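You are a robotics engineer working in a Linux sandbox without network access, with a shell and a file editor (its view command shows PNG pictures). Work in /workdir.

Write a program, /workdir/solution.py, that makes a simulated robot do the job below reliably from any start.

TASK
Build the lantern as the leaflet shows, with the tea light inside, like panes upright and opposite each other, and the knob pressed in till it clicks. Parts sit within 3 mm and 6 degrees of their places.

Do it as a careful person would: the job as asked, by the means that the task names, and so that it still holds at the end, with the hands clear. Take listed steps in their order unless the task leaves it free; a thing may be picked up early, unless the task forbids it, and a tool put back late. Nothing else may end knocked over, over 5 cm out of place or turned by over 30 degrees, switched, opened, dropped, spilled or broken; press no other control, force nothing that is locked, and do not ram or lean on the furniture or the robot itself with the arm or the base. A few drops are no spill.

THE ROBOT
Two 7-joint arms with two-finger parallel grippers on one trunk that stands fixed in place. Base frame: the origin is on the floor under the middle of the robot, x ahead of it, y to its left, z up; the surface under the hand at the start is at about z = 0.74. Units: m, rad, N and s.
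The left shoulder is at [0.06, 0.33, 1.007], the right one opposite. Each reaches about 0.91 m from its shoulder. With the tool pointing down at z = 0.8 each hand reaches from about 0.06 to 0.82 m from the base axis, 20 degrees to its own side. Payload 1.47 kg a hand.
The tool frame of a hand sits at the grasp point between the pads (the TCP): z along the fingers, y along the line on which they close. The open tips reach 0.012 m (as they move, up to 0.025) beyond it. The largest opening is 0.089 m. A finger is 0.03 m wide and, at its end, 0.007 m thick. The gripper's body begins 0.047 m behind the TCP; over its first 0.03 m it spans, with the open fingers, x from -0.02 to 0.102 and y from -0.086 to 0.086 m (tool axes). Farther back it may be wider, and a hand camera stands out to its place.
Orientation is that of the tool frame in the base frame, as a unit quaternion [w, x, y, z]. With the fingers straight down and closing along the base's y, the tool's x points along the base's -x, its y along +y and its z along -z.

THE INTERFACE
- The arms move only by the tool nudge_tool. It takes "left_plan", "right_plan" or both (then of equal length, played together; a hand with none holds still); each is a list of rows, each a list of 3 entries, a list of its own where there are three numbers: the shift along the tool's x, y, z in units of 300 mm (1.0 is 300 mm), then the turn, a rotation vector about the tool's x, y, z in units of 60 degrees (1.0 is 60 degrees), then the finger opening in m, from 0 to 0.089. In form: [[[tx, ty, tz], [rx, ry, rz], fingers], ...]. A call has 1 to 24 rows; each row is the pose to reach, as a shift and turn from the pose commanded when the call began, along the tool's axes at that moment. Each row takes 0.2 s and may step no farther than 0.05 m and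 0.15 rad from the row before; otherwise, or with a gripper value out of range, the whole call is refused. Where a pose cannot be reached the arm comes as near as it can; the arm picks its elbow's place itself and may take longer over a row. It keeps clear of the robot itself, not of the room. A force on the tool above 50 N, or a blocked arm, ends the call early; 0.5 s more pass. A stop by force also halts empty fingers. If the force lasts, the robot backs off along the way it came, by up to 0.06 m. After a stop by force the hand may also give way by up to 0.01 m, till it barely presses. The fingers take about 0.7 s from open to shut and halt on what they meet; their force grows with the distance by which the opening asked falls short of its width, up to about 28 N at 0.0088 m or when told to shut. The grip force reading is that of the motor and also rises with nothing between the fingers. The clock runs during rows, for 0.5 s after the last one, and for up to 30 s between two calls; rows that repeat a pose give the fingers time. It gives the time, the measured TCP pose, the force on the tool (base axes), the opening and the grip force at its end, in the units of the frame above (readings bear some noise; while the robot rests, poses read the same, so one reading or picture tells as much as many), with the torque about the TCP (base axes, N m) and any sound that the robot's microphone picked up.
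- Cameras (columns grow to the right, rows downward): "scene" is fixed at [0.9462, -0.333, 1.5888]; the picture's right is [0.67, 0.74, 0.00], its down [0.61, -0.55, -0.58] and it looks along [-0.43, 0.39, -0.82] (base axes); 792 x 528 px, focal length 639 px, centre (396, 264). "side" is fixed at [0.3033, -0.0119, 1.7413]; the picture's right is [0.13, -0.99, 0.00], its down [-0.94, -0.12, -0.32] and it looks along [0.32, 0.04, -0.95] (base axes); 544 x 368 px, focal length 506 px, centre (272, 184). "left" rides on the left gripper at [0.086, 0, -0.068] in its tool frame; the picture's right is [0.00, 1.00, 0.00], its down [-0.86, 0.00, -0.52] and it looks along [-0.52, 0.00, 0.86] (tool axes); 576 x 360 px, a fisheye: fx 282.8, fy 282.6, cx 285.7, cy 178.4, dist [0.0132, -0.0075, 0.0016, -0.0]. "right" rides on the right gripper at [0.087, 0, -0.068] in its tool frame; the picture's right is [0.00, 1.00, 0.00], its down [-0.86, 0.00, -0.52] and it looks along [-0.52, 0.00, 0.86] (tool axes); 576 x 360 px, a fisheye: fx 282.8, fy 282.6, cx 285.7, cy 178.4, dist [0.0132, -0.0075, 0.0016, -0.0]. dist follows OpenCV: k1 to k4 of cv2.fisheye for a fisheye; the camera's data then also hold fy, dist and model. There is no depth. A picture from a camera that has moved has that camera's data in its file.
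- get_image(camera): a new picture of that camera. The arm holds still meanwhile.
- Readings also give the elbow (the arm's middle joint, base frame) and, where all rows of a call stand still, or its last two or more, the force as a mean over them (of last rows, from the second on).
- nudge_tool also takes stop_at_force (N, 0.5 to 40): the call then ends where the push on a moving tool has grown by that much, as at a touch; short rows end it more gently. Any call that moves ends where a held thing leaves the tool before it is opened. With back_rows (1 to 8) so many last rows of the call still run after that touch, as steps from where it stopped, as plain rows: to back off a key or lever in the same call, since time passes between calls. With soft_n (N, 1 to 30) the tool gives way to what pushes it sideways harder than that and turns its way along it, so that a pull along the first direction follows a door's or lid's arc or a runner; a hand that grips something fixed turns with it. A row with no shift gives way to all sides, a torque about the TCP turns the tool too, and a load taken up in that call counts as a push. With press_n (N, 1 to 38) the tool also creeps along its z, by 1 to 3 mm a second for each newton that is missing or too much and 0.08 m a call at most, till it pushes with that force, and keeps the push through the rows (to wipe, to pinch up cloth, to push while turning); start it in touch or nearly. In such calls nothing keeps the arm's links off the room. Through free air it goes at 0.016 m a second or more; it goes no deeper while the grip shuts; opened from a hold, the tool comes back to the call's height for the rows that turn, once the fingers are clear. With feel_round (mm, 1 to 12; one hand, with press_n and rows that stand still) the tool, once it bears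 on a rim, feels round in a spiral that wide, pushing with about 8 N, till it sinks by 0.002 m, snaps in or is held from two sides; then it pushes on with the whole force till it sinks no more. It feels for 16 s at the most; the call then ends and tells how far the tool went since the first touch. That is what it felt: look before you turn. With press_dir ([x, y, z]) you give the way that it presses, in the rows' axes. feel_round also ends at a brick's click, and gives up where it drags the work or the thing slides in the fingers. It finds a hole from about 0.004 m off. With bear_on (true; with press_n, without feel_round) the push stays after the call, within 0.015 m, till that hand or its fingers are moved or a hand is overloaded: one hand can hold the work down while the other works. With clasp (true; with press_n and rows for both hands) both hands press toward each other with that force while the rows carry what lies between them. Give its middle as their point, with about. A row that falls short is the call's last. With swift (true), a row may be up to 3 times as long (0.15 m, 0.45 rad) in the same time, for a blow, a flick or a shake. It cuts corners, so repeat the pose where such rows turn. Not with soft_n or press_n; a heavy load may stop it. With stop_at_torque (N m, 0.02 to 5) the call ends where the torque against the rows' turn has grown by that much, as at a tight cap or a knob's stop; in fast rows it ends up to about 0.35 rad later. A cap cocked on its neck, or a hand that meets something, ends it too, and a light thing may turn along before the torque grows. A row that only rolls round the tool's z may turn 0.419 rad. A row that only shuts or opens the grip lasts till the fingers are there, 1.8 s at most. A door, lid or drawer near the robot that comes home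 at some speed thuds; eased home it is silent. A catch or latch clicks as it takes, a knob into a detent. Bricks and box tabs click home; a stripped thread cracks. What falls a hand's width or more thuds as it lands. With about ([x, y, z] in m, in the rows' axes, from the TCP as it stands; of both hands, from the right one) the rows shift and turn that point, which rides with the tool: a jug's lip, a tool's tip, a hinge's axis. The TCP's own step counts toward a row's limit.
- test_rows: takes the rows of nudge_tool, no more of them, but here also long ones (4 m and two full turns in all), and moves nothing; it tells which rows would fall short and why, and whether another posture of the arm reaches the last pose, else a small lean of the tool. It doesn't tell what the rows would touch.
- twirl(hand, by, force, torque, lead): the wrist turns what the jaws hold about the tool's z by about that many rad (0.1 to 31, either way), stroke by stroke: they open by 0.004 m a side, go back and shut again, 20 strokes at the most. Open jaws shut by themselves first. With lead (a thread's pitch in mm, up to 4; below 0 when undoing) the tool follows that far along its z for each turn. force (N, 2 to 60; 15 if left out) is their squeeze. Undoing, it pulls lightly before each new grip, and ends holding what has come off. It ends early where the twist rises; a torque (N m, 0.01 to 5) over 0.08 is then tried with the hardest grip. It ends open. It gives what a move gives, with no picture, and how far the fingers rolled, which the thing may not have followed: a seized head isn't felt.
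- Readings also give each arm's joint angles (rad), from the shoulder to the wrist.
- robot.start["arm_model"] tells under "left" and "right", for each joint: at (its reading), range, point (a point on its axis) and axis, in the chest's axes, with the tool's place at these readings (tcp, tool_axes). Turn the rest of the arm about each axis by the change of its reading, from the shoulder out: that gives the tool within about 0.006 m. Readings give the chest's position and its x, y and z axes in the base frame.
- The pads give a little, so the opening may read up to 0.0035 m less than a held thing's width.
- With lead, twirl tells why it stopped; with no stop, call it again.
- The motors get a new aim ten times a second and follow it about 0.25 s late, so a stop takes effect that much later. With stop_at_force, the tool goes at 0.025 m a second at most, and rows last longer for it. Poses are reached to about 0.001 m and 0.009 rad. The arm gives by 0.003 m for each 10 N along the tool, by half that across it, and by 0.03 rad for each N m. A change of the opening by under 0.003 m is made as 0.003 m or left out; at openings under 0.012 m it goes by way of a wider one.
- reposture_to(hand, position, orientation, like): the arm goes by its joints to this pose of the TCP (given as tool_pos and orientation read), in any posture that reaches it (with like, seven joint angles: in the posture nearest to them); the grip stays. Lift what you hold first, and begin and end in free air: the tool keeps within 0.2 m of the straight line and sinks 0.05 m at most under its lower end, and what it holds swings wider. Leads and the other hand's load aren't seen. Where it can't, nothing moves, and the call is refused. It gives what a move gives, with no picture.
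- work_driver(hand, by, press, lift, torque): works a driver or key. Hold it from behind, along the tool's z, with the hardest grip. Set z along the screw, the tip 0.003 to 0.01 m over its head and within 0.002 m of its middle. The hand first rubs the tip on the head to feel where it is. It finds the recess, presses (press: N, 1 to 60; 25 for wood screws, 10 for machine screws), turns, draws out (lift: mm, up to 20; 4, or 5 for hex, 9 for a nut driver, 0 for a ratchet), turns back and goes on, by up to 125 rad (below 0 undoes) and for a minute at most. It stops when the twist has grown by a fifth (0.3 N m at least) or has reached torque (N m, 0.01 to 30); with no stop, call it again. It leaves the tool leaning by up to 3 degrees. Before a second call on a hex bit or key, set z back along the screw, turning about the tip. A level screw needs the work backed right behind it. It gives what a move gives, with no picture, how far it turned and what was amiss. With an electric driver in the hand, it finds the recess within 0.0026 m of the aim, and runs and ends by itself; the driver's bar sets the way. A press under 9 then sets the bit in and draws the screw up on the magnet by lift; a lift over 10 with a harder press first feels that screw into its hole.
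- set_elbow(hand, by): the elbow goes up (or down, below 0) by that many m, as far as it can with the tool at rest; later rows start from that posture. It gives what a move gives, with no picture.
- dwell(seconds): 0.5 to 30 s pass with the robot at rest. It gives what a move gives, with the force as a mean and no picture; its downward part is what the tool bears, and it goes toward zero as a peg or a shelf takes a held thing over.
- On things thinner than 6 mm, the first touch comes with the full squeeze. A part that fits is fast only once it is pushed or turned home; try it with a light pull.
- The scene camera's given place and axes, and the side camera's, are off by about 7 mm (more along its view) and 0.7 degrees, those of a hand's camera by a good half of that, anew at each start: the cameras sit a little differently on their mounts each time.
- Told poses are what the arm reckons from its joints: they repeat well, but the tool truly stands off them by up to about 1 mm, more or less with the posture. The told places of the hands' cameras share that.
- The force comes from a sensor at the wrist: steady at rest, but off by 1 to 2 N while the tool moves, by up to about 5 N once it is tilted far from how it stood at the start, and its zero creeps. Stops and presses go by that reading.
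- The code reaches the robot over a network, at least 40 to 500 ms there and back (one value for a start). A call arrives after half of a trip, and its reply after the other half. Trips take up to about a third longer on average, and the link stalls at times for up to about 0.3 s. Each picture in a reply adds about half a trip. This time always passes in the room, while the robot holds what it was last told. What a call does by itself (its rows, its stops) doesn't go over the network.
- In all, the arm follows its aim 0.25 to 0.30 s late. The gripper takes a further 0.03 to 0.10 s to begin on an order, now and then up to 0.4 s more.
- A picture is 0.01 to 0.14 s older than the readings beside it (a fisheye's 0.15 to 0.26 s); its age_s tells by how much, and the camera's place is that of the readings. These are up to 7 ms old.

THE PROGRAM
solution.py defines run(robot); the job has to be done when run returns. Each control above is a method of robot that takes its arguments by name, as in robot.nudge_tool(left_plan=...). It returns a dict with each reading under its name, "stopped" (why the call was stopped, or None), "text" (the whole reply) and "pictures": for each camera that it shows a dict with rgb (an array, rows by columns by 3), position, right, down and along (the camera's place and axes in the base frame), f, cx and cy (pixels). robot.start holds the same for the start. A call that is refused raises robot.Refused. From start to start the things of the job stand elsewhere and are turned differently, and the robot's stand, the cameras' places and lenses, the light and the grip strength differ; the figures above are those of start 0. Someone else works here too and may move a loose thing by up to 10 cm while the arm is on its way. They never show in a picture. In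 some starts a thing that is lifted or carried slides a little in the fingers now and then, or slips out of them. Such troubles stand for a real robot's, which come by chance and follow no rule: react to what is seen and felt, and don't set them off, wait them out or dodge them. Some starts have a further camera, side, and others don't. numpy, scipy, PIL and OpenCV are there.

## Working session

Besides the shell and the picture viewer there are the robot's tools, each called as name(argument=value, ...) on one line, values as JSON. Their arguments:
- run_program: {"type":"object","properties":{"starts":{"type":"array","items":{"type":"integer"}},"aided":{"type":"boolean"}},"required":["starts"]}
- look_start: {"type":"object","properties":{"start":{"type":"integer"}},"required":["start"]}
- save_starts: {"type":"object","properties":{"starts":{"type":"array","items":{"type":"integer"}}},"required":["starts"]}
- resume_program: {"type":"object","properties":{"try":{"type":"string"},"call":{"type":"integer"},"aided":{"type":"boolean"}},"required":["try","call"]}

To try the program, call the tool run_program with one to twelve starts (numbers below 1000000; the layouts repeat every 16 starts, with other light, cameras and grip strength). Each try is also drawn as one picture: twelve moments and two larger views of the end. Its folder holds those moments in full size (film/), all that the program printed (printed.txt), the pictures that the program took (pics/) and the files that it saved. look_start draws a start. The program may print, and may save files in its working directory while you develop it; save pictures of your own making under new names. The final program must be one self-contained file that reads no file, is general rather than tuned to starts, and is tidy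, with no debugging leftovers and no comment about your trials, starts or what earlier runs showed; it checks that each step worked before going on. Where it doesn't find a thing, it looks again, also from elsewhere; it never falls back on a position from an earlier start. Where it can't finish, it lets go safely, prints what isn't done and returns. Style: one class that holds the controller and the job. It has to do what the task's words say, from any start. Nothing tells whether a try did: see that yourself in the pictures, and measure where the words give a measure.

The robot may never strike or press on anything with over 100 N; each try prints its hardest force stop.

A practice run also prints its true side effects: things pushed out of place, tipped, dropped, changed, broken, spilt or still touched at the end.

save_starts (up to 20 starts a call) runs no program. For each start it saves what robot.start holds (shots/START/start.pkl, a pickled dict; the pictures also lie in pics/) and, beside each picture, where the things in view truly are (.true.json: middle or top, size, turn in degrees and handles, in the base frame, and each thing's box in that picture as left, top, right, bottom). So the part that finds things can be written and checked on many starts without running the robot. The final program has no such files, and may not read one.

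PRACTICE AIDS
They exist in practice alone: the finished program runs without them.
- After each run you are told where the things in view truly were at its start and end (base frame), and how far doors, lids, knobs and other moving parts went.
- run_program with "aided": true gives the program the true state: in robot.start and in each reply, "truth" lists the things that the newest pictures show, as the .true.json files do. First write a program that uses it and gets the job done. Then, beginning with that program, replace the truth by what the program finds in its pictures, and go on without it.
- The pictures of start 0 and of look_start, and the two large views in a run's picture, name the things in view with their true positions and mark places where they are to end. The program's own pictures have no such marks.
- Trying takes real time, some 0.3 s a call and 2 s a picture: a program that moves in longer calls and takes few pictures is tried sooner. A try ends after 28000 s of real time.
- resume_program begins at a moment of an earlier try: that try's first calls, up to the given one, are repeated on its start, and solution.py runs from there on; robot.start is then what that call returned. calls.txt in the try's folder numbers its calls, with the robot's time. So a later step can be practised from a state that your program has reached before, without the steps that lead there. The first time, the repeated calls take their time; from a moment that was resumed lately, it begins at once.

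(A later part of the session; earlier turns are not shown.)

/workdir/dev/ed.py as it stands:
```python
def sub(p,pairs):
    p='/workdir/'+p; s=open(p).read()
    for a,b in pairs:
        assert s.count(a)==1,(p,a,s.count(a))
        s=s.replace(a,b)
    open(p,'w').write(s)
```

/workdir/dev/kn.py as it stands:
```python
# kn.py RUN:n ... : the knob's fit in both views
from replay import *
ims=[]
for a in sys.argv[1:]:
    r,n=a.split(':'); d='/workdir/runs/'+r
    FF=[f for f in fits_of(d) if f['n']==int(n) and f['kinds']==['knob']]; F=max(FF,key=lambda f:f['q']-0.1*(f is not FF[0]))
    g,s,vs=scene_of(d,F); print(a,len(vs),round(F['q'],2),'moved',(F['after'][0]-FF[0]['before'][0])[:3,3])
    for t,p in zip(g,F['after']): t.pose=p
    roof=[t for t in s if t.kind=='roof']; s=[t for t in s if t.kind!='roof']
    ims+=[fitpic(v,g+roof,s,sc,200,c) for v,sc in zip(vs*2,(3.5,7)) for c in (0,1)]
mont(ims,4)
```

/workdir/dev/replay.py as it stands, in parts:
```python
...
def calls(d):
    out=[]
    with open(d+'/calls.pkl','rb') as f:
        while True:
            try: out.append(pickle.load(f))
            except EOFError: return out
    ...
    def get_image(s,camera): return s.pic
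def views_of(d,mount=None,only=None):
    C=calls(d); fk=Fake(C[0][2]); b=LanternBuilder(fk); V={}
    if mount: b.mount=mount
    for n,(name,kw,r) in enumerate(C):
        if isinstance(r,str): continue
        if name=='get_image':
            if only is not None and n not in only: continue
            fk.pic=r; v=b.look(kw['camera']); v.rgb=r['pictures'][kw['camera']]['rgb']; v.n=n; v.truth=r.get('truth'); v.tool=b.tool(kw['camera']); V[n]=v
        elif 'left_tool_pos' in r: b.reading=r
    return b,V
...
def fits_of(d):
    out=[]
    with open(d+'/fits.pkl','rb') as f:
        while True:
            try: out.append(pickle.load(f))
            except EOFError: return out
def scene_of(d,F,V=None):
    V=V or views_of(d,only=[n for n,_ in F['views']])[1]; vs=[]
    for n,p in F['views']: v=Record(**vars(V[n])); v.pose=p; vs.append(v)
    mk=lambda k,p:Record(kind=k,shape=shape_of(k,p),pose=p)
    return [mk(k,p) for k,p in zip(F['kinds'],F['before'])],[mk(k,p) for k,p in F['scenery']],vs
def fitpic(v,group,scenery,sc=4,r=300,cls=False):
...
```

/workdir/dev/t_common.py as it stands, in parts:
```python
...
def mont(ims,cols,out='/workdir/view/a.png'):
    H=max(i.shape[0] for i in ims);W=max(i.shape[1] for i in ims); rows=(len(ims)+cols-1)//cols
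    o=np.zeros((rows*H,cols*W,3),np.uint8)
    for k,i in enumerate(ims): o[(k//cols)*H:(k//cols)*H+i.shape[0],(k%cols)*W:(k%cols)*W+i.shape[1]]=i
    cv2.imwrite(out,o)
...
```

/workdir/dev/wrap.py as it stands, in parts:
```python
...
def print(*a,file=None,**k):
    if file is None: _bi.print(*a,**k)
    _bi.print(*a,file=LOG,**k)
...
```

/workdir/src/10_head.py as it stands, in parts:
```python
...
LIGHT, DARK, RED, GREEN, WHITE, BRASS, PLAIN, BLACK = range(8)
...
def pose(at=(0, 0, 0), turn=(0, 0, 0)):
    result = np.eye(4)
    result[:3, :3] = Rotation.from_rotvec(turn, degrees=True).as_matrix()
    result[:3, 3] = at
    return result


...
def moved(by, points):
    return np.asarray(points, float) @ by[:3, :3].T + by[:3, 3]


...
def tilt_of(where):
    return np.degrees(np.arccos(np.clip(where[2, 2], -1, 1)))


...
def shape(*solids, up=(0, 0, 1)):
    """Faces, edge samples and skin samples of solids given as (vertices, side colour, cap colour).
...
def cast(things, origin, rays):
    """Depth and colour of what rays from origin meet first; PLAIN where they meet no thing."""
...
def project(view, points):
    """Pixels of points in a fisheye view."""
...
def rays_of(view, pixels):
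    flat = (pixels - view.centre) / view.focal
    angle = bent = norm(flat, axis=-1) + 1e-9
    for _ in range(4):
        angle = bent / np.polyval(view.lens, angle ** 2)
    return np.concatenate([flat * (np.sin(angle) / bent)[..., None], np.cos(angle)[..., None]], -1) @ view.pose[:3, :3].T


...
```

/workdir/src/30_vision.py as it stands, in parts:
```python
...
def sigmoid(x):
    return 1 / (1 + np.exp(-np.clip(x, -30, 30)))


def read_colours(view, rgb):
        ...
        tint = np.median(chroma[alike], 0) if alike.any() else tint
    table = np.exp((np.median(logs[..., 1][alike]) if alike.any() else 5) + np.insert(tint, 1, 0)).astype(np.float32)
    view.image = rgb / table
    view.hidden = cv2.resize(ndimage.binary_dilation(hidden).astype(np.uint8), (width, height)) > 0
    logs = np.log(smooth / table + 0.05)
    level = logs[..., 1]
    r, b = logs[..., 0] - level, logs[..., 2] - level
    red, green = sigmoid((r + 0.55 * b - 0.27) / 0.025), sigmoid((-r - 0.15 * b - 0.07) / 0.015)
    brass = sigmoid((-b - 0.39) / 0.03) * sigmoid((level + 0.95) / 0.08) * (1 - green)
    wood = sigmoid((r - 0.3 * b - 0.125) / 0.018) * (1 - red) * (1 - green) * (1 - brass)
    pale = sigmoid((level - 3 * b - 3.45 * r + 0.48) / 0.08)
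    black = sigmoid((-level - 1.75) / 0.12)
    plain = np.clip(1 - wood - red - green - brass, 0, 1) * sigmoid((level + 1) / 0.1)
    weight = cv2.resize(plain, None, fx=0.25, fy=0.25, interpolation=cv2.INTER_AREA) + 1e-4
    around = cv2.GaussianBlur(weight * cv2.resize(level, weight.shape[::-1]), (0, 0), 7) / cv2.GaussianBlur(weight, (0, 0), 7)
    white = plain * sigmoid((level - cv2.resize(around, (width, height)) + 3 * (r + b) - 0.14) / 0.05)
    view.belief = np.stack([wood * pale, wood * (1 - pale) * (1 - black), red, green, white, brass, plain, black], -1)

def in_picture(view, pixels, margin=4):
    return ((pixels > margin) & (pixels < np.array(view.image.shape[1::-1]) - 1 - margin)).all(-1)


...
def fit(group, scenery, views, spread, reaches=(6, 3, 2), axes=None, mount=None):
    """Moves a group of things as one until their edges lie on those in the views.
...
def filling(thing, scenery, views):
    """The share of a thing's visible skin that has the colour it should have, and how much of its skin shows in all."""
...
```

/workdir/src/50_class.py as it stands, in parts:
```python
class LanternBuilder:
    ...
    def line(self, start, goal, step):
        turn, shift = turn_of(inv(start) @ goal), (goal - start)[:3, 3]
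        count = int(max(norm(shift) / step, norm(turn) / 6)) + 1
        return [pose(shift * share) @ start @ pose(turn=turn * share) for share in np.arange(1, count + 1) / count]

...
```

```bash
cd /workdir/dev; python - <<'E'
from replay import *
d='/workdir/runs/031_start100'
C=calls(d); print(len(C)); FF=fits_of(d); print([(f['n'],round(f['q'],2)) for f in FF if f['kinds']==['knob']][:40])
E
sed -i 's/^def views_of(d,mount=None,only=None):/def offset_of(d):\n    import re\n    m=re.search(r"^#(\\d+) ",open(d+"\/log.txt").read(),re.M); return int(m[1])-1 if m else 0\ndef views_of(d,mount=None,only=None):/; s/    for n,(name,kw,r) in enumerate(C):/    for n,(name,kw,r) in enumerate(C,offset_of(d)):/' replay.py
python kn.py 031_start100:430 031_start100:454 031_start100:479 030_start101:548
```

```text
198
[(418, np.float64(0.86)), (422, np.float64(0.78)), (430, np.float64(0.53)), (430, np.float64(0.48)), (430, np.float64(0.54)), (430, np.float64(0.5)), (430, np.float64(0.07)), (430, np.float64(0.44)), (430, np.float64(0.1)), (430, np.float64(0.18)), (430, np.float64(0.12)), (454, np.float64(0.56)), (454, np.float64(0.54)), (454, np.float64(0.57)), (454, np.float64(0.5)), (454, np.float64(0.39)), (454, np.float64(0.43)), (454, np.float64(0.32)), (454, np.float64(0.14)), (454, np.float64(0.23)), (479, np.float64(0.47)), (479, np.float64(0.46)), (479, np.float64(0.63)), (479, np.float64(0.45)), (479, np.float64(0.47)), (479, np.float64(0.51)), (479, np.float64(0.24)), (479, np.float64(0.22)), (479, np.float64(0.18)), (502, np.float64(0.73)), (502, np.float64(0.7)), (502, np.float64(0.63)), (502, np.float64(0.74)), (502, np.float64(0.69)), (502, np.float64(0.6)), (502, np.float64(0.21)), (502, np.float64(0.22)), (502, np.float64(0.13)), (529, np.float64(0.6)), (529, np.float64(0.63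))]
031_start100:430 2 0.53 moved [0.1  0.91 1.73]
031_start100:454 2 0.56 moved [0.71 2.2  0.24]
031_start100:479 2 0.63 moved [-2.14 -4.18  0.83]
030_start101:548 2 0.66 moved [-1.27 -1.11  1.14]
```

View /workdir/view/a.png

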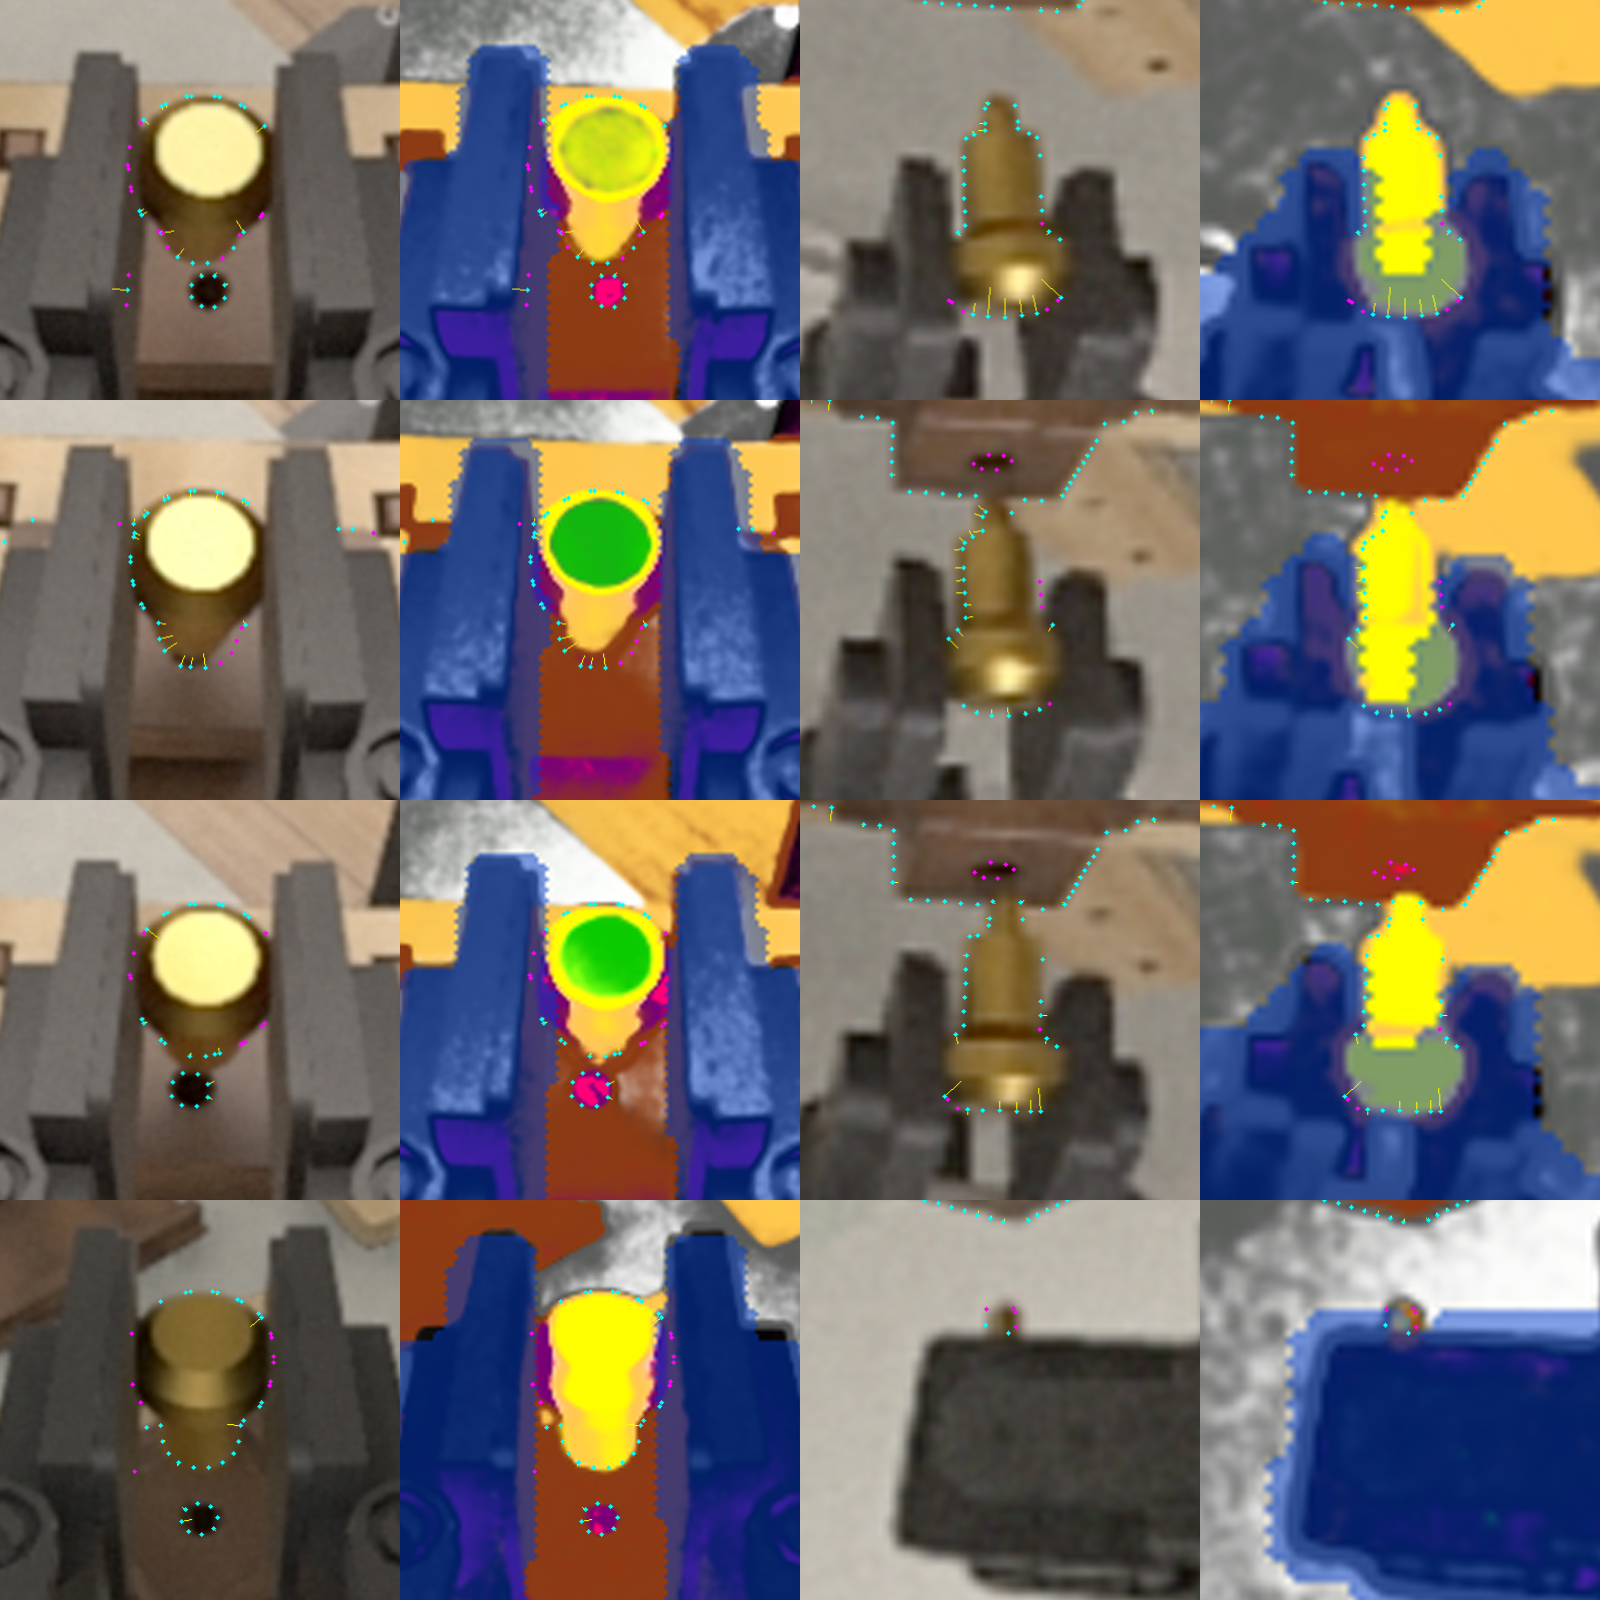

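```bash
cd /workdir/dev; cat > t18.py <<'E'
from replay import *
S=[]
for r in '030_start96 030_start100 030_start101 030_start102 030_start105 029_start85 029_start87 029_start90 028_start91 028_start83 032_start104'.split():
    d='/workdir/runs/'+r; FF=fits_of(d)
    R=[F for F in FF if F['kinds']==['roof'] and F['a']==((3,2),) and 'axes' in F['k'] and F['spread'][2]<0.2]
    K=[F for F in FF if F['kinds']==['knob'] and F['n']==R[0]['n']]; K=max(K,key=lambda f:f['q']-0.1*(f is not K[0]))
    g,s,vs=scene_of(d,K); g[0].pose=K['after'][0]; v=vs[0]
    c=project(v,moved(g[0].pose,g[0].shape.middle)).astype(int)
    px=np.stack(np.mgrid[c[1]-70:c[1]+70,c[0]-70:c[0]+70][::-1],-1).reshape(-1,2); px=px[in_picture(v,px)]
    dep,col=cast(g+s+v.rig,v.pose[:3,3],rays_of(v,px.astype(float)))
    sm=cv2.GaussianBlur(v.image.astype(np.float32),(0,0),0.8); logs=np.log(sm+0.05+0.003)
    row=[]
    for cl in (BRASS,DARK,BLACK,LIGHT):
        m=np.zeros(v.image.shape[:2],np.uint8); m[px[col==cl][:,1],px[col==cl][:,0]]=1; m=cv2.erode(m,np.ones((5,5)))>0
        L=logs[m]; row.append(np.c_[L[:,1],L[:,0]-L[:,1],L[:,2]-L[:,1]])
    S.append((r,row))
W=330; ims=[]
for r,row in S:
    for k in (2,1):
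        im=np.full((W,W,3),255,np.uint8)
        f=lambda l,y:(int((l+3)/4*W),int((0.5-y)/1.6*W))
        for l in (-2,-1,0): cv2.line(im,f(l,0.5),f(l,-1.1),(200,200,200))
        for y in (0.25,0,-0.25,-0.5,-0.75): cv2.line(im,f(-3,y),f(1,y),(200,200,200))
        for X,colr in zip(row[::-1],((0,160,0),(0,0,0),(0,0,255),(255,120,0))):
            for x in X[::max(1,len(X)//900)]: cv2.circle(im,f(x[0],x[k]),1,colr,-1)
        cv2.putText(im,r[4:]+(' b' if k==2 else ' r'),(5,W-8),0,0.5,(0,0,0)); ims.append(im)
mont(ims,6)
E
python t18.py
```

```text
(no output)
```

View /workdir/view/a.png

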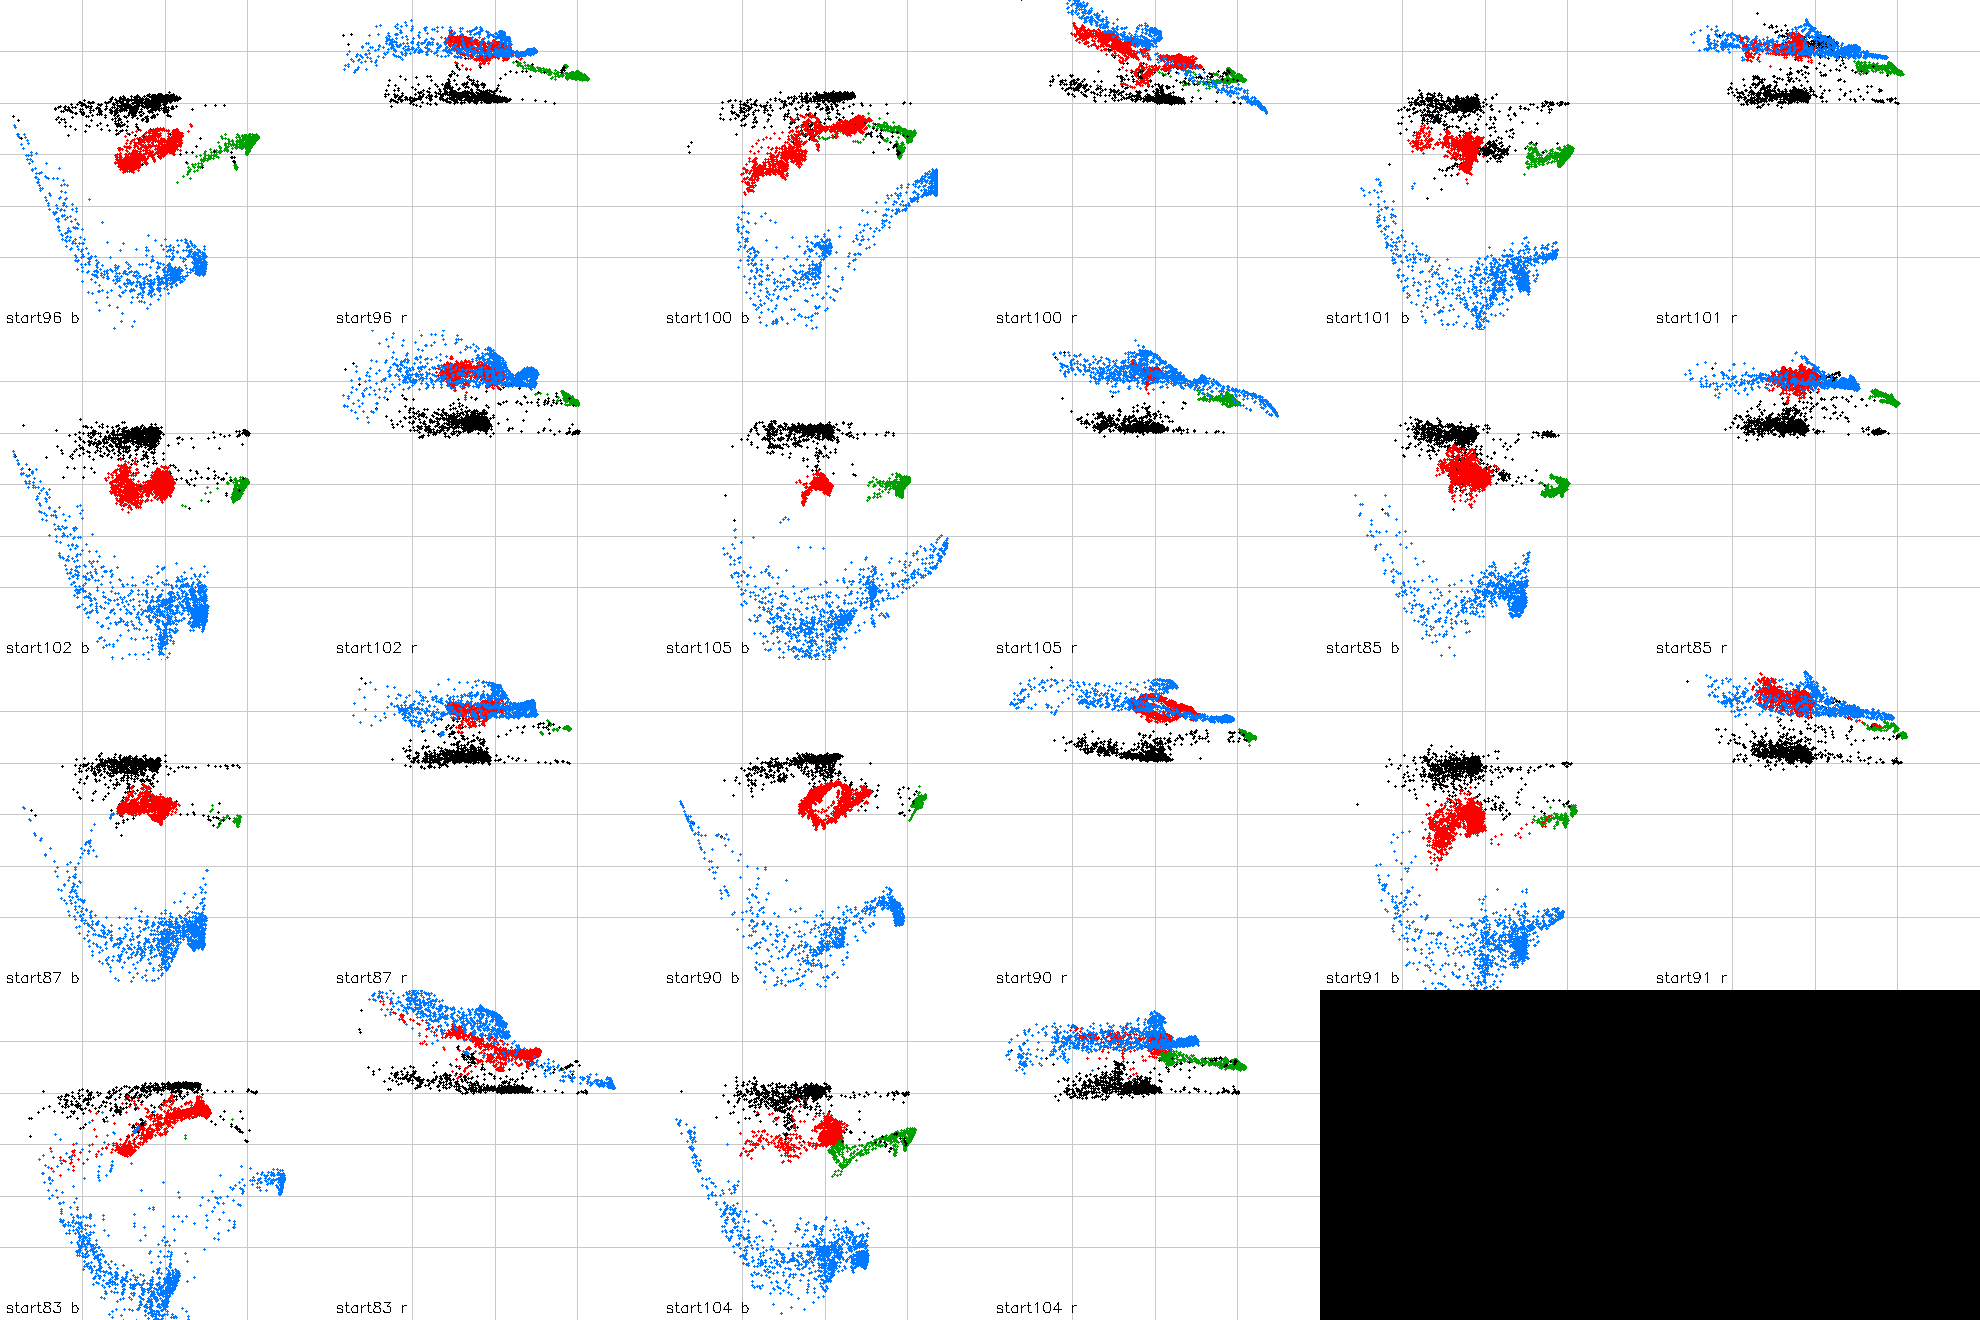

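```bash
cd /workdir/dev; cat > t19.py <<'E'
from replay import *
import re
ROLL=float(sys.argv[1]); E=[]; ims=[]
for r in '030_start96 030_start100 030_start101 030_start102 030_start105 029_start85 029_start87 029_start90 028_start91 028_start83 032_start104 031_start100 033_start96'.split():
    d='/workdir/runs/'+r; FF=fits_of(d); C=calls(d); o=offset_of(d)
    R=[F for F in FF if F['kinds']==['roof'] and F['a']==((3,2),) and 'axes' in F['k'] and F['spread'][2]<0.2]
    R=R if r[:3]=='031' else R[:1]; out=[]
    for Rf in R:
        K=[F for F in FF if F['kinds']==['knob'] and F['n']==Rf['n']]; V=views_of(d,only=[n for n,_ in K[0]['views']])[1]; res=[]
        for F in K[:6]:
            g,s,vs=scene_of(d,F,V); sp=list(F['spread']); sp[3]=ROLL
            q=fit(g,s,vs,sp,*F['a'],**F['k']); res.append((q-0.1*(F is not K[0]),q,g,s,vs))
        _,q,g,s,vs=max(res,key=lambda x:x[0]); k=g[0]; roof=[t for t in s if t.kind=='roof'][0]
        T={t['name']:t for t in C[Rf['n']-o][2].get('truth') or []}; T={**{t['name']:t for t in C[Rf['n']-o-1][2].get('truth') or []},**T}
        e=moved(k.pose,k.shape.middle)-moved(roof.pose,roof.shape.middle)-1000*(np.array(T['brass knob']['centre'])-T['lantern roof']['centre'])
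        E.append((q,*e,tilt_of(k.pose)-T['brass knob']['tilt'])); out.append(f"q{q:.2f} {e.round(1)} t{tilt_of(k.pose):.0f}/{T['brass knob']['tilt']:.0f}")
        if r in('031_start100','030_start101','030_start102') and len(ims)<20: ims+=[fitpic(v,g+[roof],[t for t in s if t is not roof],sc,160,c) for v,sc in zip(vs*2,(3,6)) for c in (0,1)]
    print(r[4:],'; '.join(out))
E=np.array(E); print('q',E[:,0].mean().round(2),'rms',np.sqrt((E[:,1:]**2).mean(0))); mont(ims,4)
E
python t19.py 0.4 | tail -14
python - <<'E'
from ed import sub
sub('src/30_vision.py',[("""    brass = sigmoid((-b - 0.39) / 0.03) * sigmoid((level + 0.95) / 0.08) * (1 - green)
""","""    green *= smooth[..., 0] < 235  # a glint on brass loses its red first
    brass = sigmoid((-b - 0.39 - 0.12 * sigmoid((-level - 0.95) / 0.08) + 0.15 * (smooth[..., 0] > 235)) / 0.03) * (1 - green)
""")])
E
python t19.py 0.4 | tail -1;  python t19.py 3 | tail -14
```

```text
start96 q0.54 [ 1.  -1.  -0.5] t3/2
start100 q0.68 [-0.7  0.5  0.3] t1/0
start101 q0.40 [ 1.8  0.6 -1.6] t1/1
start102 q0.62 [ 0.4 -1.  -1.1] t1/0
start105 q0.50 [-0.3  0.4  0.4] t1/1
start85 q0.41 [ 1.4  2.  -3.5] t2/1
start87 q0.66 [-0.5  0.3  0.9] t1/1
start90 q0.76 [ 0.1 -0.4 -0.2] t0/0
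start91 q0.58 [-0.3  0.   1.3] t3/2
start83 q0.59 [0.2 0.1 1.1] t2/1
start104 q0.38 [-0.7 -0.1 -0.4] t1/1
start100 q0.54 [0.4 0.2 0.5] t1/3; q0.56 [-0.5  2.   0.4] t7/2; q0.65 [-1.4 -0.6  0.6] t16/7; q0.73 [ 0.3  1.3 -0.1] t8/10; q0.60 [-0.2 -0.3  0.1] t1/5; q0.69 [ 0.1 -0.4  0.2] t0/4
start96 q0.62 [0.1 0.1 0.7] t3/1
q 0.58 rms [0.76 0.86 1.11 2.8 ]
q 0.75 rms [0.47 0.47 0.63 0.73]
start96 q0.65 [ 0.7 -0.5  0.4] t1/2
start100 q0.84 [-0.8  0.5  0.3] t1/0
start101 q0.69 [ 0.8 -0.2  0.5] t1/1
start102 q0.72 [ 0.  -0.8 -0.3] t0/0
start105 q0.79 [-0.3  0.4  0.4] t2/1
start85 q0.49 [ 1.7  1.9 -3.7] t2/1
start87 q0.74 [-0.5  0.2  0.7] t2/1
start90 q0.88 [ 0.2 -0.3 -0.2] t0/0
start91 q0.77 [-0.1  0.2  1.2] t3/2
start83 q0.66 [-0.2  0.2  1.4] t2/1
start104 q0.59 [-0.7 -0.2 -0.6] t1/1
start100 q0.82 [ 0.2  0.2 -0.1] t4/3; q0.79 [-0.4  0.5  0.3] t4/2; q0.69 [-0.8  0.4  0. ] t5/7; q0.78 [ 0.2  0.7 -0.1] t10/10; q0.75 [-0.1  0.  -0.1] t5/5; q0.79 [ 0.  -0.9  0.3] t4/4
start96 q0.78 [-0.2 -0.   0.5] t1/1
q 0.73 rms [0.6  0.63 1.02 0.88]
```

```bash
cd /workdir/dev; python - <<'E'
from ed import sub
sub('src/30_vision.py',[(""" + 0.15 * (smooth[..., 0] > 235)) / 0.03)""",""") / 0.03)"""),
("green *= smooth[..., 0] < 235  # a glint on brass loses its red first","green *= smooth[..., 0] < 235  # a glint on brass looks greenish once its red is clipped")])
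E
python t19.py 0.4 | tail -1;  python t19.py 1.5 | tail -14
cat > t20.py <<'E'
from replay import *
import collections
S=collections.defaultdict(list); rng=np.random.default_rng(0)
for r in '030_start96 030_start100 030_start101 030_start102 030_start105 029_start85 028_start83'.split():
    d='/workdir/runs/'+r; FF=[F for F in fits_of(d) if F['q']>0.4 and 'mount' not in F['k'] and len(F['views'])<=5]
    by=collections.defaultdict(list)
    for F in FF: by[F['kinds'][0]].append(F)
    FF=[F for v in by.values() for F in [v[i] for i in rng.permutation(len(v))[:5]]]
    V=views_of(d,only=[n for F in FF for n,_ in F['views']])[1]
    for F in FF:
        g,s,vs=scene_of(d,F,V); q=fit(g,s,vs,F['spread'],*F['a'],**F['k'])
        S[F['kinds'][0]].append((q-F['q'],norm((g[0].pose-F['after'][0])[:3,3]),filling(g[0],s,vs)[0]))
for k,v in S.items(): v=np.array(v); print(k,len(v),'dq',v[:,0].mean().round(3),v[:,0].min().round(2),'move',v[:,1].mean().round(2),v[:,1].max().round(2),'fill',v[:,2].mean().round(2),v[:,2].min().round(2))
E
python t20.py
```

```text
q 0.75 rms [0.47 0.47 0.63 0.72]
start96 q0.65 [ 0.8 -0.5  0.4] t1/2
start100 q0.84 [-0.8  0.5  0.3] t1/0
start101 q0.69 [ 0.8 -0.2  0.5] t1/1
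start102 q0.74 [ 0.4 -1.  -1. ] t1/0
start105 q0.79 [-0.3  0.3  0.4] t2/1
start85 q0.52 [ 1.5  2.1 -3.8] t1/1
start87 q0.74 [-0.5  0.2  0.7] t2/1
start90 q0.88 [ 0.2 -0.3 -0.2] t0/0
start91 q0.75 [-0.1  0.2  1.1] t3/2
start83 q0.64 [-0.3  0.2  1.3] t2/1
start104 q0.58 [-0.7 -0.2 -0.6] t1/1
start100 q0.82 [ 0.2  0.2 -0.1] t4/3; q0.81 [-0.5  0.6  0.3] t4/2; q0.71 [-0.8  0.4  0. ] t6/7; q0.78 [ 0.2  0.7 -0.1] t10/10; q0.75 [-0.1  0.  -0.1] t5/5; q0.81 [ 0.  -0.9  0.3] t4/4
start96 q0.78 [-0.2 -0.   0.5] t1/1
q 0.74 rms [0.58 0.67 1.07 0.81]
tea light 35 dq 0.006 -0.01 move 0.04 0.33 fill 0.56 0.32
base 35 dq 0.001 -0.02 move 0.01 0.09 fill 0.42 0.0
post 35 dq 0.0 -0.12 move 0.32 6.76 fill 0.76 0.54
frame 35 dq 0.001 -0.0 move 0.01 0.11 fill 0.86 0.74
knob 35 dq 0.069 -0.2 move 0.8 4.45 fill 0.75 0.58
post block 15 dq -0.0 -0.0 move 0.01 0.05 fill 0.89 0.84
red pane 35 dq 0.002 -0.01 move 0.05 0.86 fill 0.76 0.54
green pane 35 dq -0.001 -0.01 move 0.05 1.0 fill 0.75 0.52
roof 35 dq -0.0 -0.07 move 0.08 1.5 fill 0.82 0.51
pane block 15 dq -0.0 -0.01 move 0.01 0.04 fill 0.76 0.49
```

```bash
cd /workdir; cat src/10_head.py; sed -n 176,285p src/30_vision.py
```

```text
"""Builds the wooden lantern with two arms, guided by the two hand cameras and by touch.

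Lengths are in millimetres and angles in degrees (joints in radians); a pose is a 4 x 4 matrix.
Every thing is modelled as a few coloured convex solids. The models serve to find things in
pictures, to measure them by their edges, and to keep the hands clear of them.
"""
import contextlib
import itertools
from types import SimpleNamespace as Record

import cv2
import numpy as np
from numpy.linalg import inv, norm
from scipy import ndimage
from scipy.spatial import ConvexHull
from scipy.spatial.transform import Rotation

HANDS = ('left', 'right')
TABLE = 740.0
UP = np.array([0.0, 0.0, 1.0])
ANY_WAY = (3, 3, 3, 8, 8, 8)
LIGHT, DARK, RED, GREEN, WHITE, BRASS, PLAIN, BLACK = range(8)


def other_hand(hand):
    return HANDS[hand == 'left']


def among(thing, things):
    return any(thing is other for other in things)


def pose(at=(0, 0, 0), turn=(0, 0, 0)):
    result = np.eye(4)
    result[:3, :3] = Rotation.from_rotvec(turn, degrees=True).as_matrix()
    result[:3, 3] = at
    return result


def yawed(angle, at=(0, 0, 0)):
    return pose(at, (0, 0, angle))


def raised(height):
    return pose((0, 0, height))


def moved(by, points):
    return np.asarray(points, float) @ by[:3, :3].T + by[:3, 3]


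def turn_of(matrix):
    return Rotation.from_matrix(matrix[..., :3, :3]).as_rotvec(degrees=True)


def tilt_of(where):
    return np.degrees(np.arccos(np.clip(where[2, 2], -1, 1)))


def levelled(where, height):
    return yawed(np.degrees(np.arctan2(where[1, 0], where[0, 0])), (*where[:2, 3], height))


def carry(things, goal):
    """Moves things as one, the first of them to a goal."""
    change = goal @ inv(things[0].pose)
    for thing in things:
        thing.pose = change @ thing.pose


def unit(vectors):
    return vectors / (norm(vectors, axis=-1, keepdims=True) + 1e-12)


def slab(width, depth, low, high, at=(0, 0), corner=0.0):
    """Vertices of a box, its upright edges cut back by corner."""
    return [(at[0] + sx * (width / 2 - a), at[1] + sy * (depth / 2 - b), z)
            for sx in (-1, 1) for sy in (-1, 1) for z in (low, high) for a, b in {(corner, 0), (0, corner)}]


def lathed(*rings, sides=20):
    """Vertices of a round body through rings of (radius, height)."""
    angles = np.arange(sides) * 2 * np.pi / sides
    return [(r * np.cos(a), r * np.sin(a), z) for r, z in rings for a in angles]


def shape(*solids, up=(0, 0, 1)):
    """Faces, edge samples and skin samples of solids given as (vertices, side colour, cap colour).

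    White stands out from the table only on faces that look up.
    """
    faces, colours, edges, skin = [], [], [], []
    for vertices, side, cap in solids:
        hull = ConvexHull(vertices)
        _, first, face_of = np.unique(hull.equations.round(4) + 0.0, axis=0, return_index=True, return_inverse=True)
        planes, face_of = hull.equations[first], face_of.ravel()
        colour = np.where(abs(planes[:, 2]) > 0.9, cap, side)
        colour[(colour == WHITE) & (planes[:, :3] @ up < 0.5)] = PLAIN
        faces.append(planes)
        colours.append(colour)
        for triangle, neighbours, face in zip(hull.points[hull.simplices], hull.neighbors, face_of):
            for k, other in enumerate(face_of[neighbours]):
                a, b = np.delete(triangle, k, 0)
                length = norm(b - a)
                if face < other and length > 1.2:
                    count, trim = int(length // 3) + 1, min(1.5, length / 3) / length
                    for share in trim + (np.arange(count) + 0.5) / count * (1 - 2 * trim):
                        edges.append([*(a + share * (b - a)), *unit(b - a), *planes[face, :3], *planes[other, :3],
                                      colour[face], colour[other]])
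            steps = int(norm(triangle - np.roll(triangle, 1, 0), axis=1).max() // 5) + 1
            mix = np.array([(i, j, steps - i - j) for i in range(steps + 1) for j in range(steps + 1 - i)]) / steps
            skin.append(np.c_[mix @ triangle, np.tile([*planes[face, :3], colour[face]], (len(mix), 1))])
    most = max(map(len, faces))
    skin = np.vstack(skin)
    result = Record(faces=np.array([np.resize(f, (most, 4)) for f in faces]), edges=np.array(edges),
                    colours=np.array([np.resize(c, most) for c in colours]),
                    low=skin[:, :3].min(0), high=skin[:, :3].max(0))
    result.middle, result.radius = (result.low + result.high) / 2, norm(result.high - result.low) / 2
    skin = skin[np.unique(np.c_[skin[:, :3] // 4, skin[:, 3:].round()], axis=0, return_index=True)[1]]
    skin = np.random.default_rng(0).permutation(skin[distance(result, skin[:, :3] + 0.3 * skin[:, 3:6]) > 0])
    result.skin, result.normals, result.tints = skin[:, :3], skin[:, 3:6], skin[:, 6].astype(int)
    result.probes = outline_probes(result)
    return result


def outline_probes(form):
    """Pairs of points just inside and outside a shape's edges: inner, outer, edge, two normals, colour, crease."""
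    edges = form.edges.copy()
    swap = edges[:, 12] > edges[:, 13]
    edges[swap, 6:] = edges[swap][:, [9, 10, 11, 6, 7, 8, 13, 12]]
    points, first, second, crease = edges[:, :3], edges[:, 6:9], edges[:, 9:12], edges[:, 12:13] != edges[:, 13:]
    outward = unit(np.where(crease, second - first * (first * second).sum(1, keepdims=True), first + second))
    inner, outer = points - 3.5 * outward, points + 4 * outward
    inner = np.where(distance(form, inner)[:, None] > 0.1, points - 2 * outward, inner)
    keep = (edges[:, 12] < PLAIN) & (distance(form, outer) > np.where(crease[:, 0], 0.5, 2))
    keep &= ~crease[:, 0] | (distance(form, inner + 0.3 * first) > 0)
    return np.random.default_rng(0).permutation(np.c_[inner, outer, points, first, second, edges[:, 12], crease][keep])[:120]


def distance(form, points):
    """How far points lie outside a shape, measured square to its faces; below zero inside."""
    heights = points @ form.faces.reshape(-1, 4)[:, :3].T + form.faces[..., 3].ravel()
    return heights.reshape(len(points), *form.faces.shape[:2]).max(2).min(1)


def cast(things, origin, rays):
    """Depth and colour of what rays from origin meet first; PLAIN where they meet no thing."""
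    depth, colour = np.full(len(rays), np.inf), np.full(len(rays), PLAIN)
    for thing in things:
        form, start = thing.shape, moved(inv(thing.pose), origin)
        local = rays @ thing.pose[:3, :3]
        near = np.flatnonzero(norm(np.cross(local, form.middle - start), axis=1) < form.radius)
        if not len(near):
            continue
        slope = (local[near] @ form.faces.reshape(-1, 4)[:, :3].T).reshape(len(near), *form.faces.shape[:2]) + 1e-12
        reach = -(form.faces[..., :3] @ start + form.faces[..., 3]) / slope
        entries = np.where(slope < 0, reach, -np.inf)
        enter = entries.max(2)
        enter[(enter > np.where(slope > 0, reach, np.inf).min(2)) | (enter < 0)] = np.inf
        rows, solid = np.arange(len(near)), enter.argmin(1)
        nearer = enter[rows, solid] < depth[near]
        depth[near[nearer]] = enter[rows, solid][nearer]
        colour[near[nearer]] = form.colours[solid, entries[rows, solid].argmax(1)][nearer]
    return depth, colour


def project(view, points):
    """Pixels of points in a fisheye view."""
    local = (points - view.pose[:3, 3]) @ view.pose[:3, :3]
    aside = np.hypot(local[..., 0], local[..., 1]) + 1e-9
    angle = np.arctan2(aside, local[..., 2])
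    bent = angle * np.polyval(view.lens, np.minimum(angle, 1.4) ** 2)
    return local[..., :2] * (bent / aside)[..., None] * view.focal + view.centre


def rays_of(view, pixels):
    flat = (pixels - view.centre) / view.focal
    angle = bent = norm(flat, axis=-1) + 1e-9
    for _ in range(4):
        angle = bent / np.polyval(view.lens, angle ** 2)
    return np.concatenate([flat * (np.sin(angle) / bent)[..., None], np.cos(angle)[..., None]], -1) @ view.pose[:3, :3].T


def sample(image, pixels):
    """Interpolated values of an image at a table of pixels."""
    return cv2.remap(image, pixels.astype(np.float32), None, cv2.INTER_CUBIC, borderMode=cv2.BORDER_REPLICATE)


        depth = ndimage.minimum_filter(cast(known, view.pose[:3, 3], rays.reshape(-1, 3))[0].reshape(rays.shape[:2]), 2)
        ranges = norm(points - view.pose[:3, 3], axis=1)
        near = np.flatnonzero(ranges < 600)
        pixels = project(view, points[near])
        seen = in_picture(view, pixels, 1) & ~look_up(view.hidden, pixels) & (ranges[near] < look_up(depth, pixels / 3))
        total[near[seen]] += look_up(evidence, pixels[seen])
        count[near[seen]] += 1
    agreement = np.exp(total / np.maximum(count, 1)[:, None]) * (count[:, None] >= 2)
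    return Record(points=points, agreement=agreement, size=np.array(cells.shape[:3]), low=np.array(low), step=step)


def outline_scores(form, poses, views):
    """For many poses of a shape: how well its outline parts its own colour from the rest in the views."""
    probes, total, count = form.probes, 0.0, 25.0
    colours = probes[:, 15].astype(int)
    for view in views:
        eye = np.einsum('hji,hj->hi', poses[:, :3, :3], view.pose[:3, 3] - poses[:, :3, 3])
        first, second = (eye @ n.T > (n * probes[:, 6:9]).sum(1) for n in (probes[:, 9:12], probes[:, 12:15]))
        rows, columns = np.nonzero(np.where(probes[:, 16] > 0, first, first != second) & (norm(eye, axis=1) < 620)[:, None])
        inner, outer = (project(view, (probes[:, k:k + 3] @ poses[:, :3, :3].transpose(0, 2, 1))[rows, columns]
                                + poses[rows, :3, 3]) for k in (0, 3))
        seen = in_picture(view, outer, 1) & ~look_up(view.hidden, inner)
        own = look_up(view.belief, inner, colours[columns])
        total += np.bincount(rows, seen * own * (1 - 0.9 * look_up(view.belief, outer, colours[columns])), len(poses))
        count += np.bincount(rows, seen, len(poses))
    return total / count


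def propose(space, name, attitudes):
    """Poses at which a thing lies within carved space; attitudes are (turn, height of its origin or None)."""
    form = shape_of(name, attitudes[0][0])
    tints = sorted(set(form.tints[form.tints < PLAIN]), key=lambda tint: -(form.skin[form.tints == tint] @ attitudes[0][0][2, :3]).max())
    strides = np.array([space.size[1] * space.size[2], space.size[2], 1])
    seeds = np.flatnonzero(space.agreement[:, tints[0]] > 0.3)
    cells, poses, scores = np.stack(np.unravel_index(seeds, space.size), 1), [np.zeros((0, 4, 4))], [[]]
    for turn, height in attitudes:
        skin, shown = moved(turn, form.skin), form.normals @ turn[2, :3] > -0.5
        own = np.flatnonzero(shown & (form.tints == tints[0]))
        crown = own[norm((skin[own] - (*skin.mean(0)[:2], skin[own, 2].max() - 7)) * (0.1, 0.1, 1), axis=1).argmin()]
        inner = np.concatenate([np.flatnonzero(shown & (form.tints == tint))[:50 // len(tints)] for tint in tints])
        origins = space.points[seeds] - skin[crown]
        if height is None:
            chosen = np.flatnonzero(origins[:, 2] + skin[:, 2].min() > TABLE - 5)
            chosen = chosen[::len(chosen) * len(attitudes) // 600000 + 1]
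        else:
            chosen = np.flatnonzero(abs(origins[:, 2] - height) <= space.step / 2)
            origins[:, 2] = height
        at = cells[chosen, None] + ((skin[inner] - skin[crown]) / space.step).round().astype(int)
        score = space.agreement[np.clip(at, 0, space.size - 1) @ strides, form.tints[inner]].mean(1)
        poses.append(np.tile(turn, ((score > 0.25).sum(), 1, 1)))
        poses[-1][:, :3, 3] = origins[chosen[score > 0.25]]
        scores.append(score[score > 0.25])
    scores = np.concatenate(scores)
    return np.concatenate(poses)[np.argsort(-scores - 0.25 * np.random.default_rng(0).random(len(scores)))[:20000]]


def best_poses(form, poses, views, count, jitter):
    """The few distinct poses that suit the views best, each improved by random trials of the given size."""
    draw, scores, result = np.random.default_rng(0), outline_scores(form, poses, views), []
    middles = poses[:, :3, :3] @ form.middle + poses[:, :3, 3]
    while len(result) < count and len(scores) and scores.max() > 0.08:
        best = poses[scores.argmax()]
        scores[norm(middles - moved(best, form.middle), axis=1) < 14] = 0
        for size in (1, 0.7, 0.4):
            steps = np.r_[np.zeros((1, 6)), draw.normal(size=(50, 6))] * jitter * size
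            trials, middle = np.tile(np.eye(4), (len(steps), 1, 1)), pose(moved(best, form.middle))
            trials[:, :3, :3], trials[:, :3, 3] = Rotation.from_rotvec(steps[:, 3:], degrees=True).as_matrix(), steps[:, :3]
            trials = middle @ trials @ inv(middle) @ best
            marks = outline_scores(form, trials, views)
            best = trials[marks.argmax()]
        result.append((marks.max(), best))
    return [best for _, best in sorted(result, key=lambda entry: -entry[0])]


def groove_turn(post, scenery, views):
    """The turn about a post's length that brings its own x and y onto its two grooved faces, and how sure that is."""
    across, heights, marks = np.arange(-6.5, 6.6, 0.5), np.arange(8, 100, 4.0), np.zeros(4)
    face = np.stack(np.broadcast_arrays(9.0, across, heights[:, None]), -1)
    for view, side in itertools.product(views, range(4)):
        frame = post.pose @ yawed(90 * side)
        points = moved(frame, face)
        sight = moved(inv(frame), view.pose[:3, 3]) - (9, 0, 70)
        clear = visible(view, points[:, 3::10].reshape(-1, 3), scenery).reshape(len(heights), -1).all(1)
        pixels = project(view, points[clear])
        if clear.sum() >= 8 and sight[0] > 0.15 * norm(sight):
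            profile = np.log(np.maximum(sample(view.image, pixels), 0) + 0.05)
            flanks = profile[:, :5].mean(1, keepdims=True) + profile[:, -5:].mean(1, keepdims=True)
            stripe = norm(np.median(profile[:, 8:-8] - flanks / 2, 0), axis=1).max()
            width = norm(pixels[:, -1] - pixels[:, 0], axis=1).mean()
            marks[side] += np.clip(np.log(stripe / 0.25 + 1e-3), -1, 1) * min(1, width / 16) ** 2
    pairs = marks + np.roll(marks, -1)
    return 90 * pairs.argmax(), pairs.max() - np.sort(pairs)[-2]


def upside_down(pane, scenery, views):
    """Whether a pane's motif points down: spots that it should cover have the pane's colour, and their mirror images don't."""
    mark = 0.0
    for view in views:
        sight = unit(moved(inv(pane.pose), view.pose[:3, 3]) - pane.shape.middle)
        spots = np.array([(side * x, 1.5 * np.sign(sight[1]), z) for x, z in MOTIFS[pane.kind] for side in (-1, 1)])
        pairs = moved(pane.pose, [spots, (0, 0, 104) + spots * (1, 1, -1)])
        coloured = look_up(view.belief, project(view, pairs), pane.shape.tints[0])
        seen = visible(view, pairs[0], scenery) & visible(view, pairs[1], scenery)
        mark += abs(sight[1]) * np.mean(seen * (coloured[0] - coloured[1]))
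    return mark > 0.1
```

```bash
cd /workdir; awk 'length>130{print FILENAME":"FNR": "length}' src/*.py; cat src/[0-9]*.py > /tmp/all.py; awk 'length>120' /tmp/all.py | wc -l; python -m pyflakes /tmp/all.py 2>&1 | head; python - <<'E'
import re,ast
s=open('/tmp/all.py').read(); t=ast.parse(s)
names=[n.name for n in ast.walk(t) if isinstance(n,ast.FunctionDef)]
print([n for n in names if len(re.findall(r'\b'+n+r'\b',s))<2])
E
```

```text
src/30_vision.py:207: 137
src/50_class.py:82: 132
src/50_class.py:89: 136
src/50_class.py:171: 133
src/50_class.py:178: 132
src/50_class.py:325: 133
src/50_class.py:339: 133
src/50_class.py:356: 140
src/50_class.py:367: 131
src/60_job.py:14: 131
src/60_job.py:138: 133
src/60_job.py:139: 135
src/60_job.py:161: 143
src/60_job.py:162: 144
src/60_job.py:218: 133
src/60_job.py:347: 136
src/60_job.py:366: 135
81
python3.13: No module named pyflakes
['run', '__init__']
```

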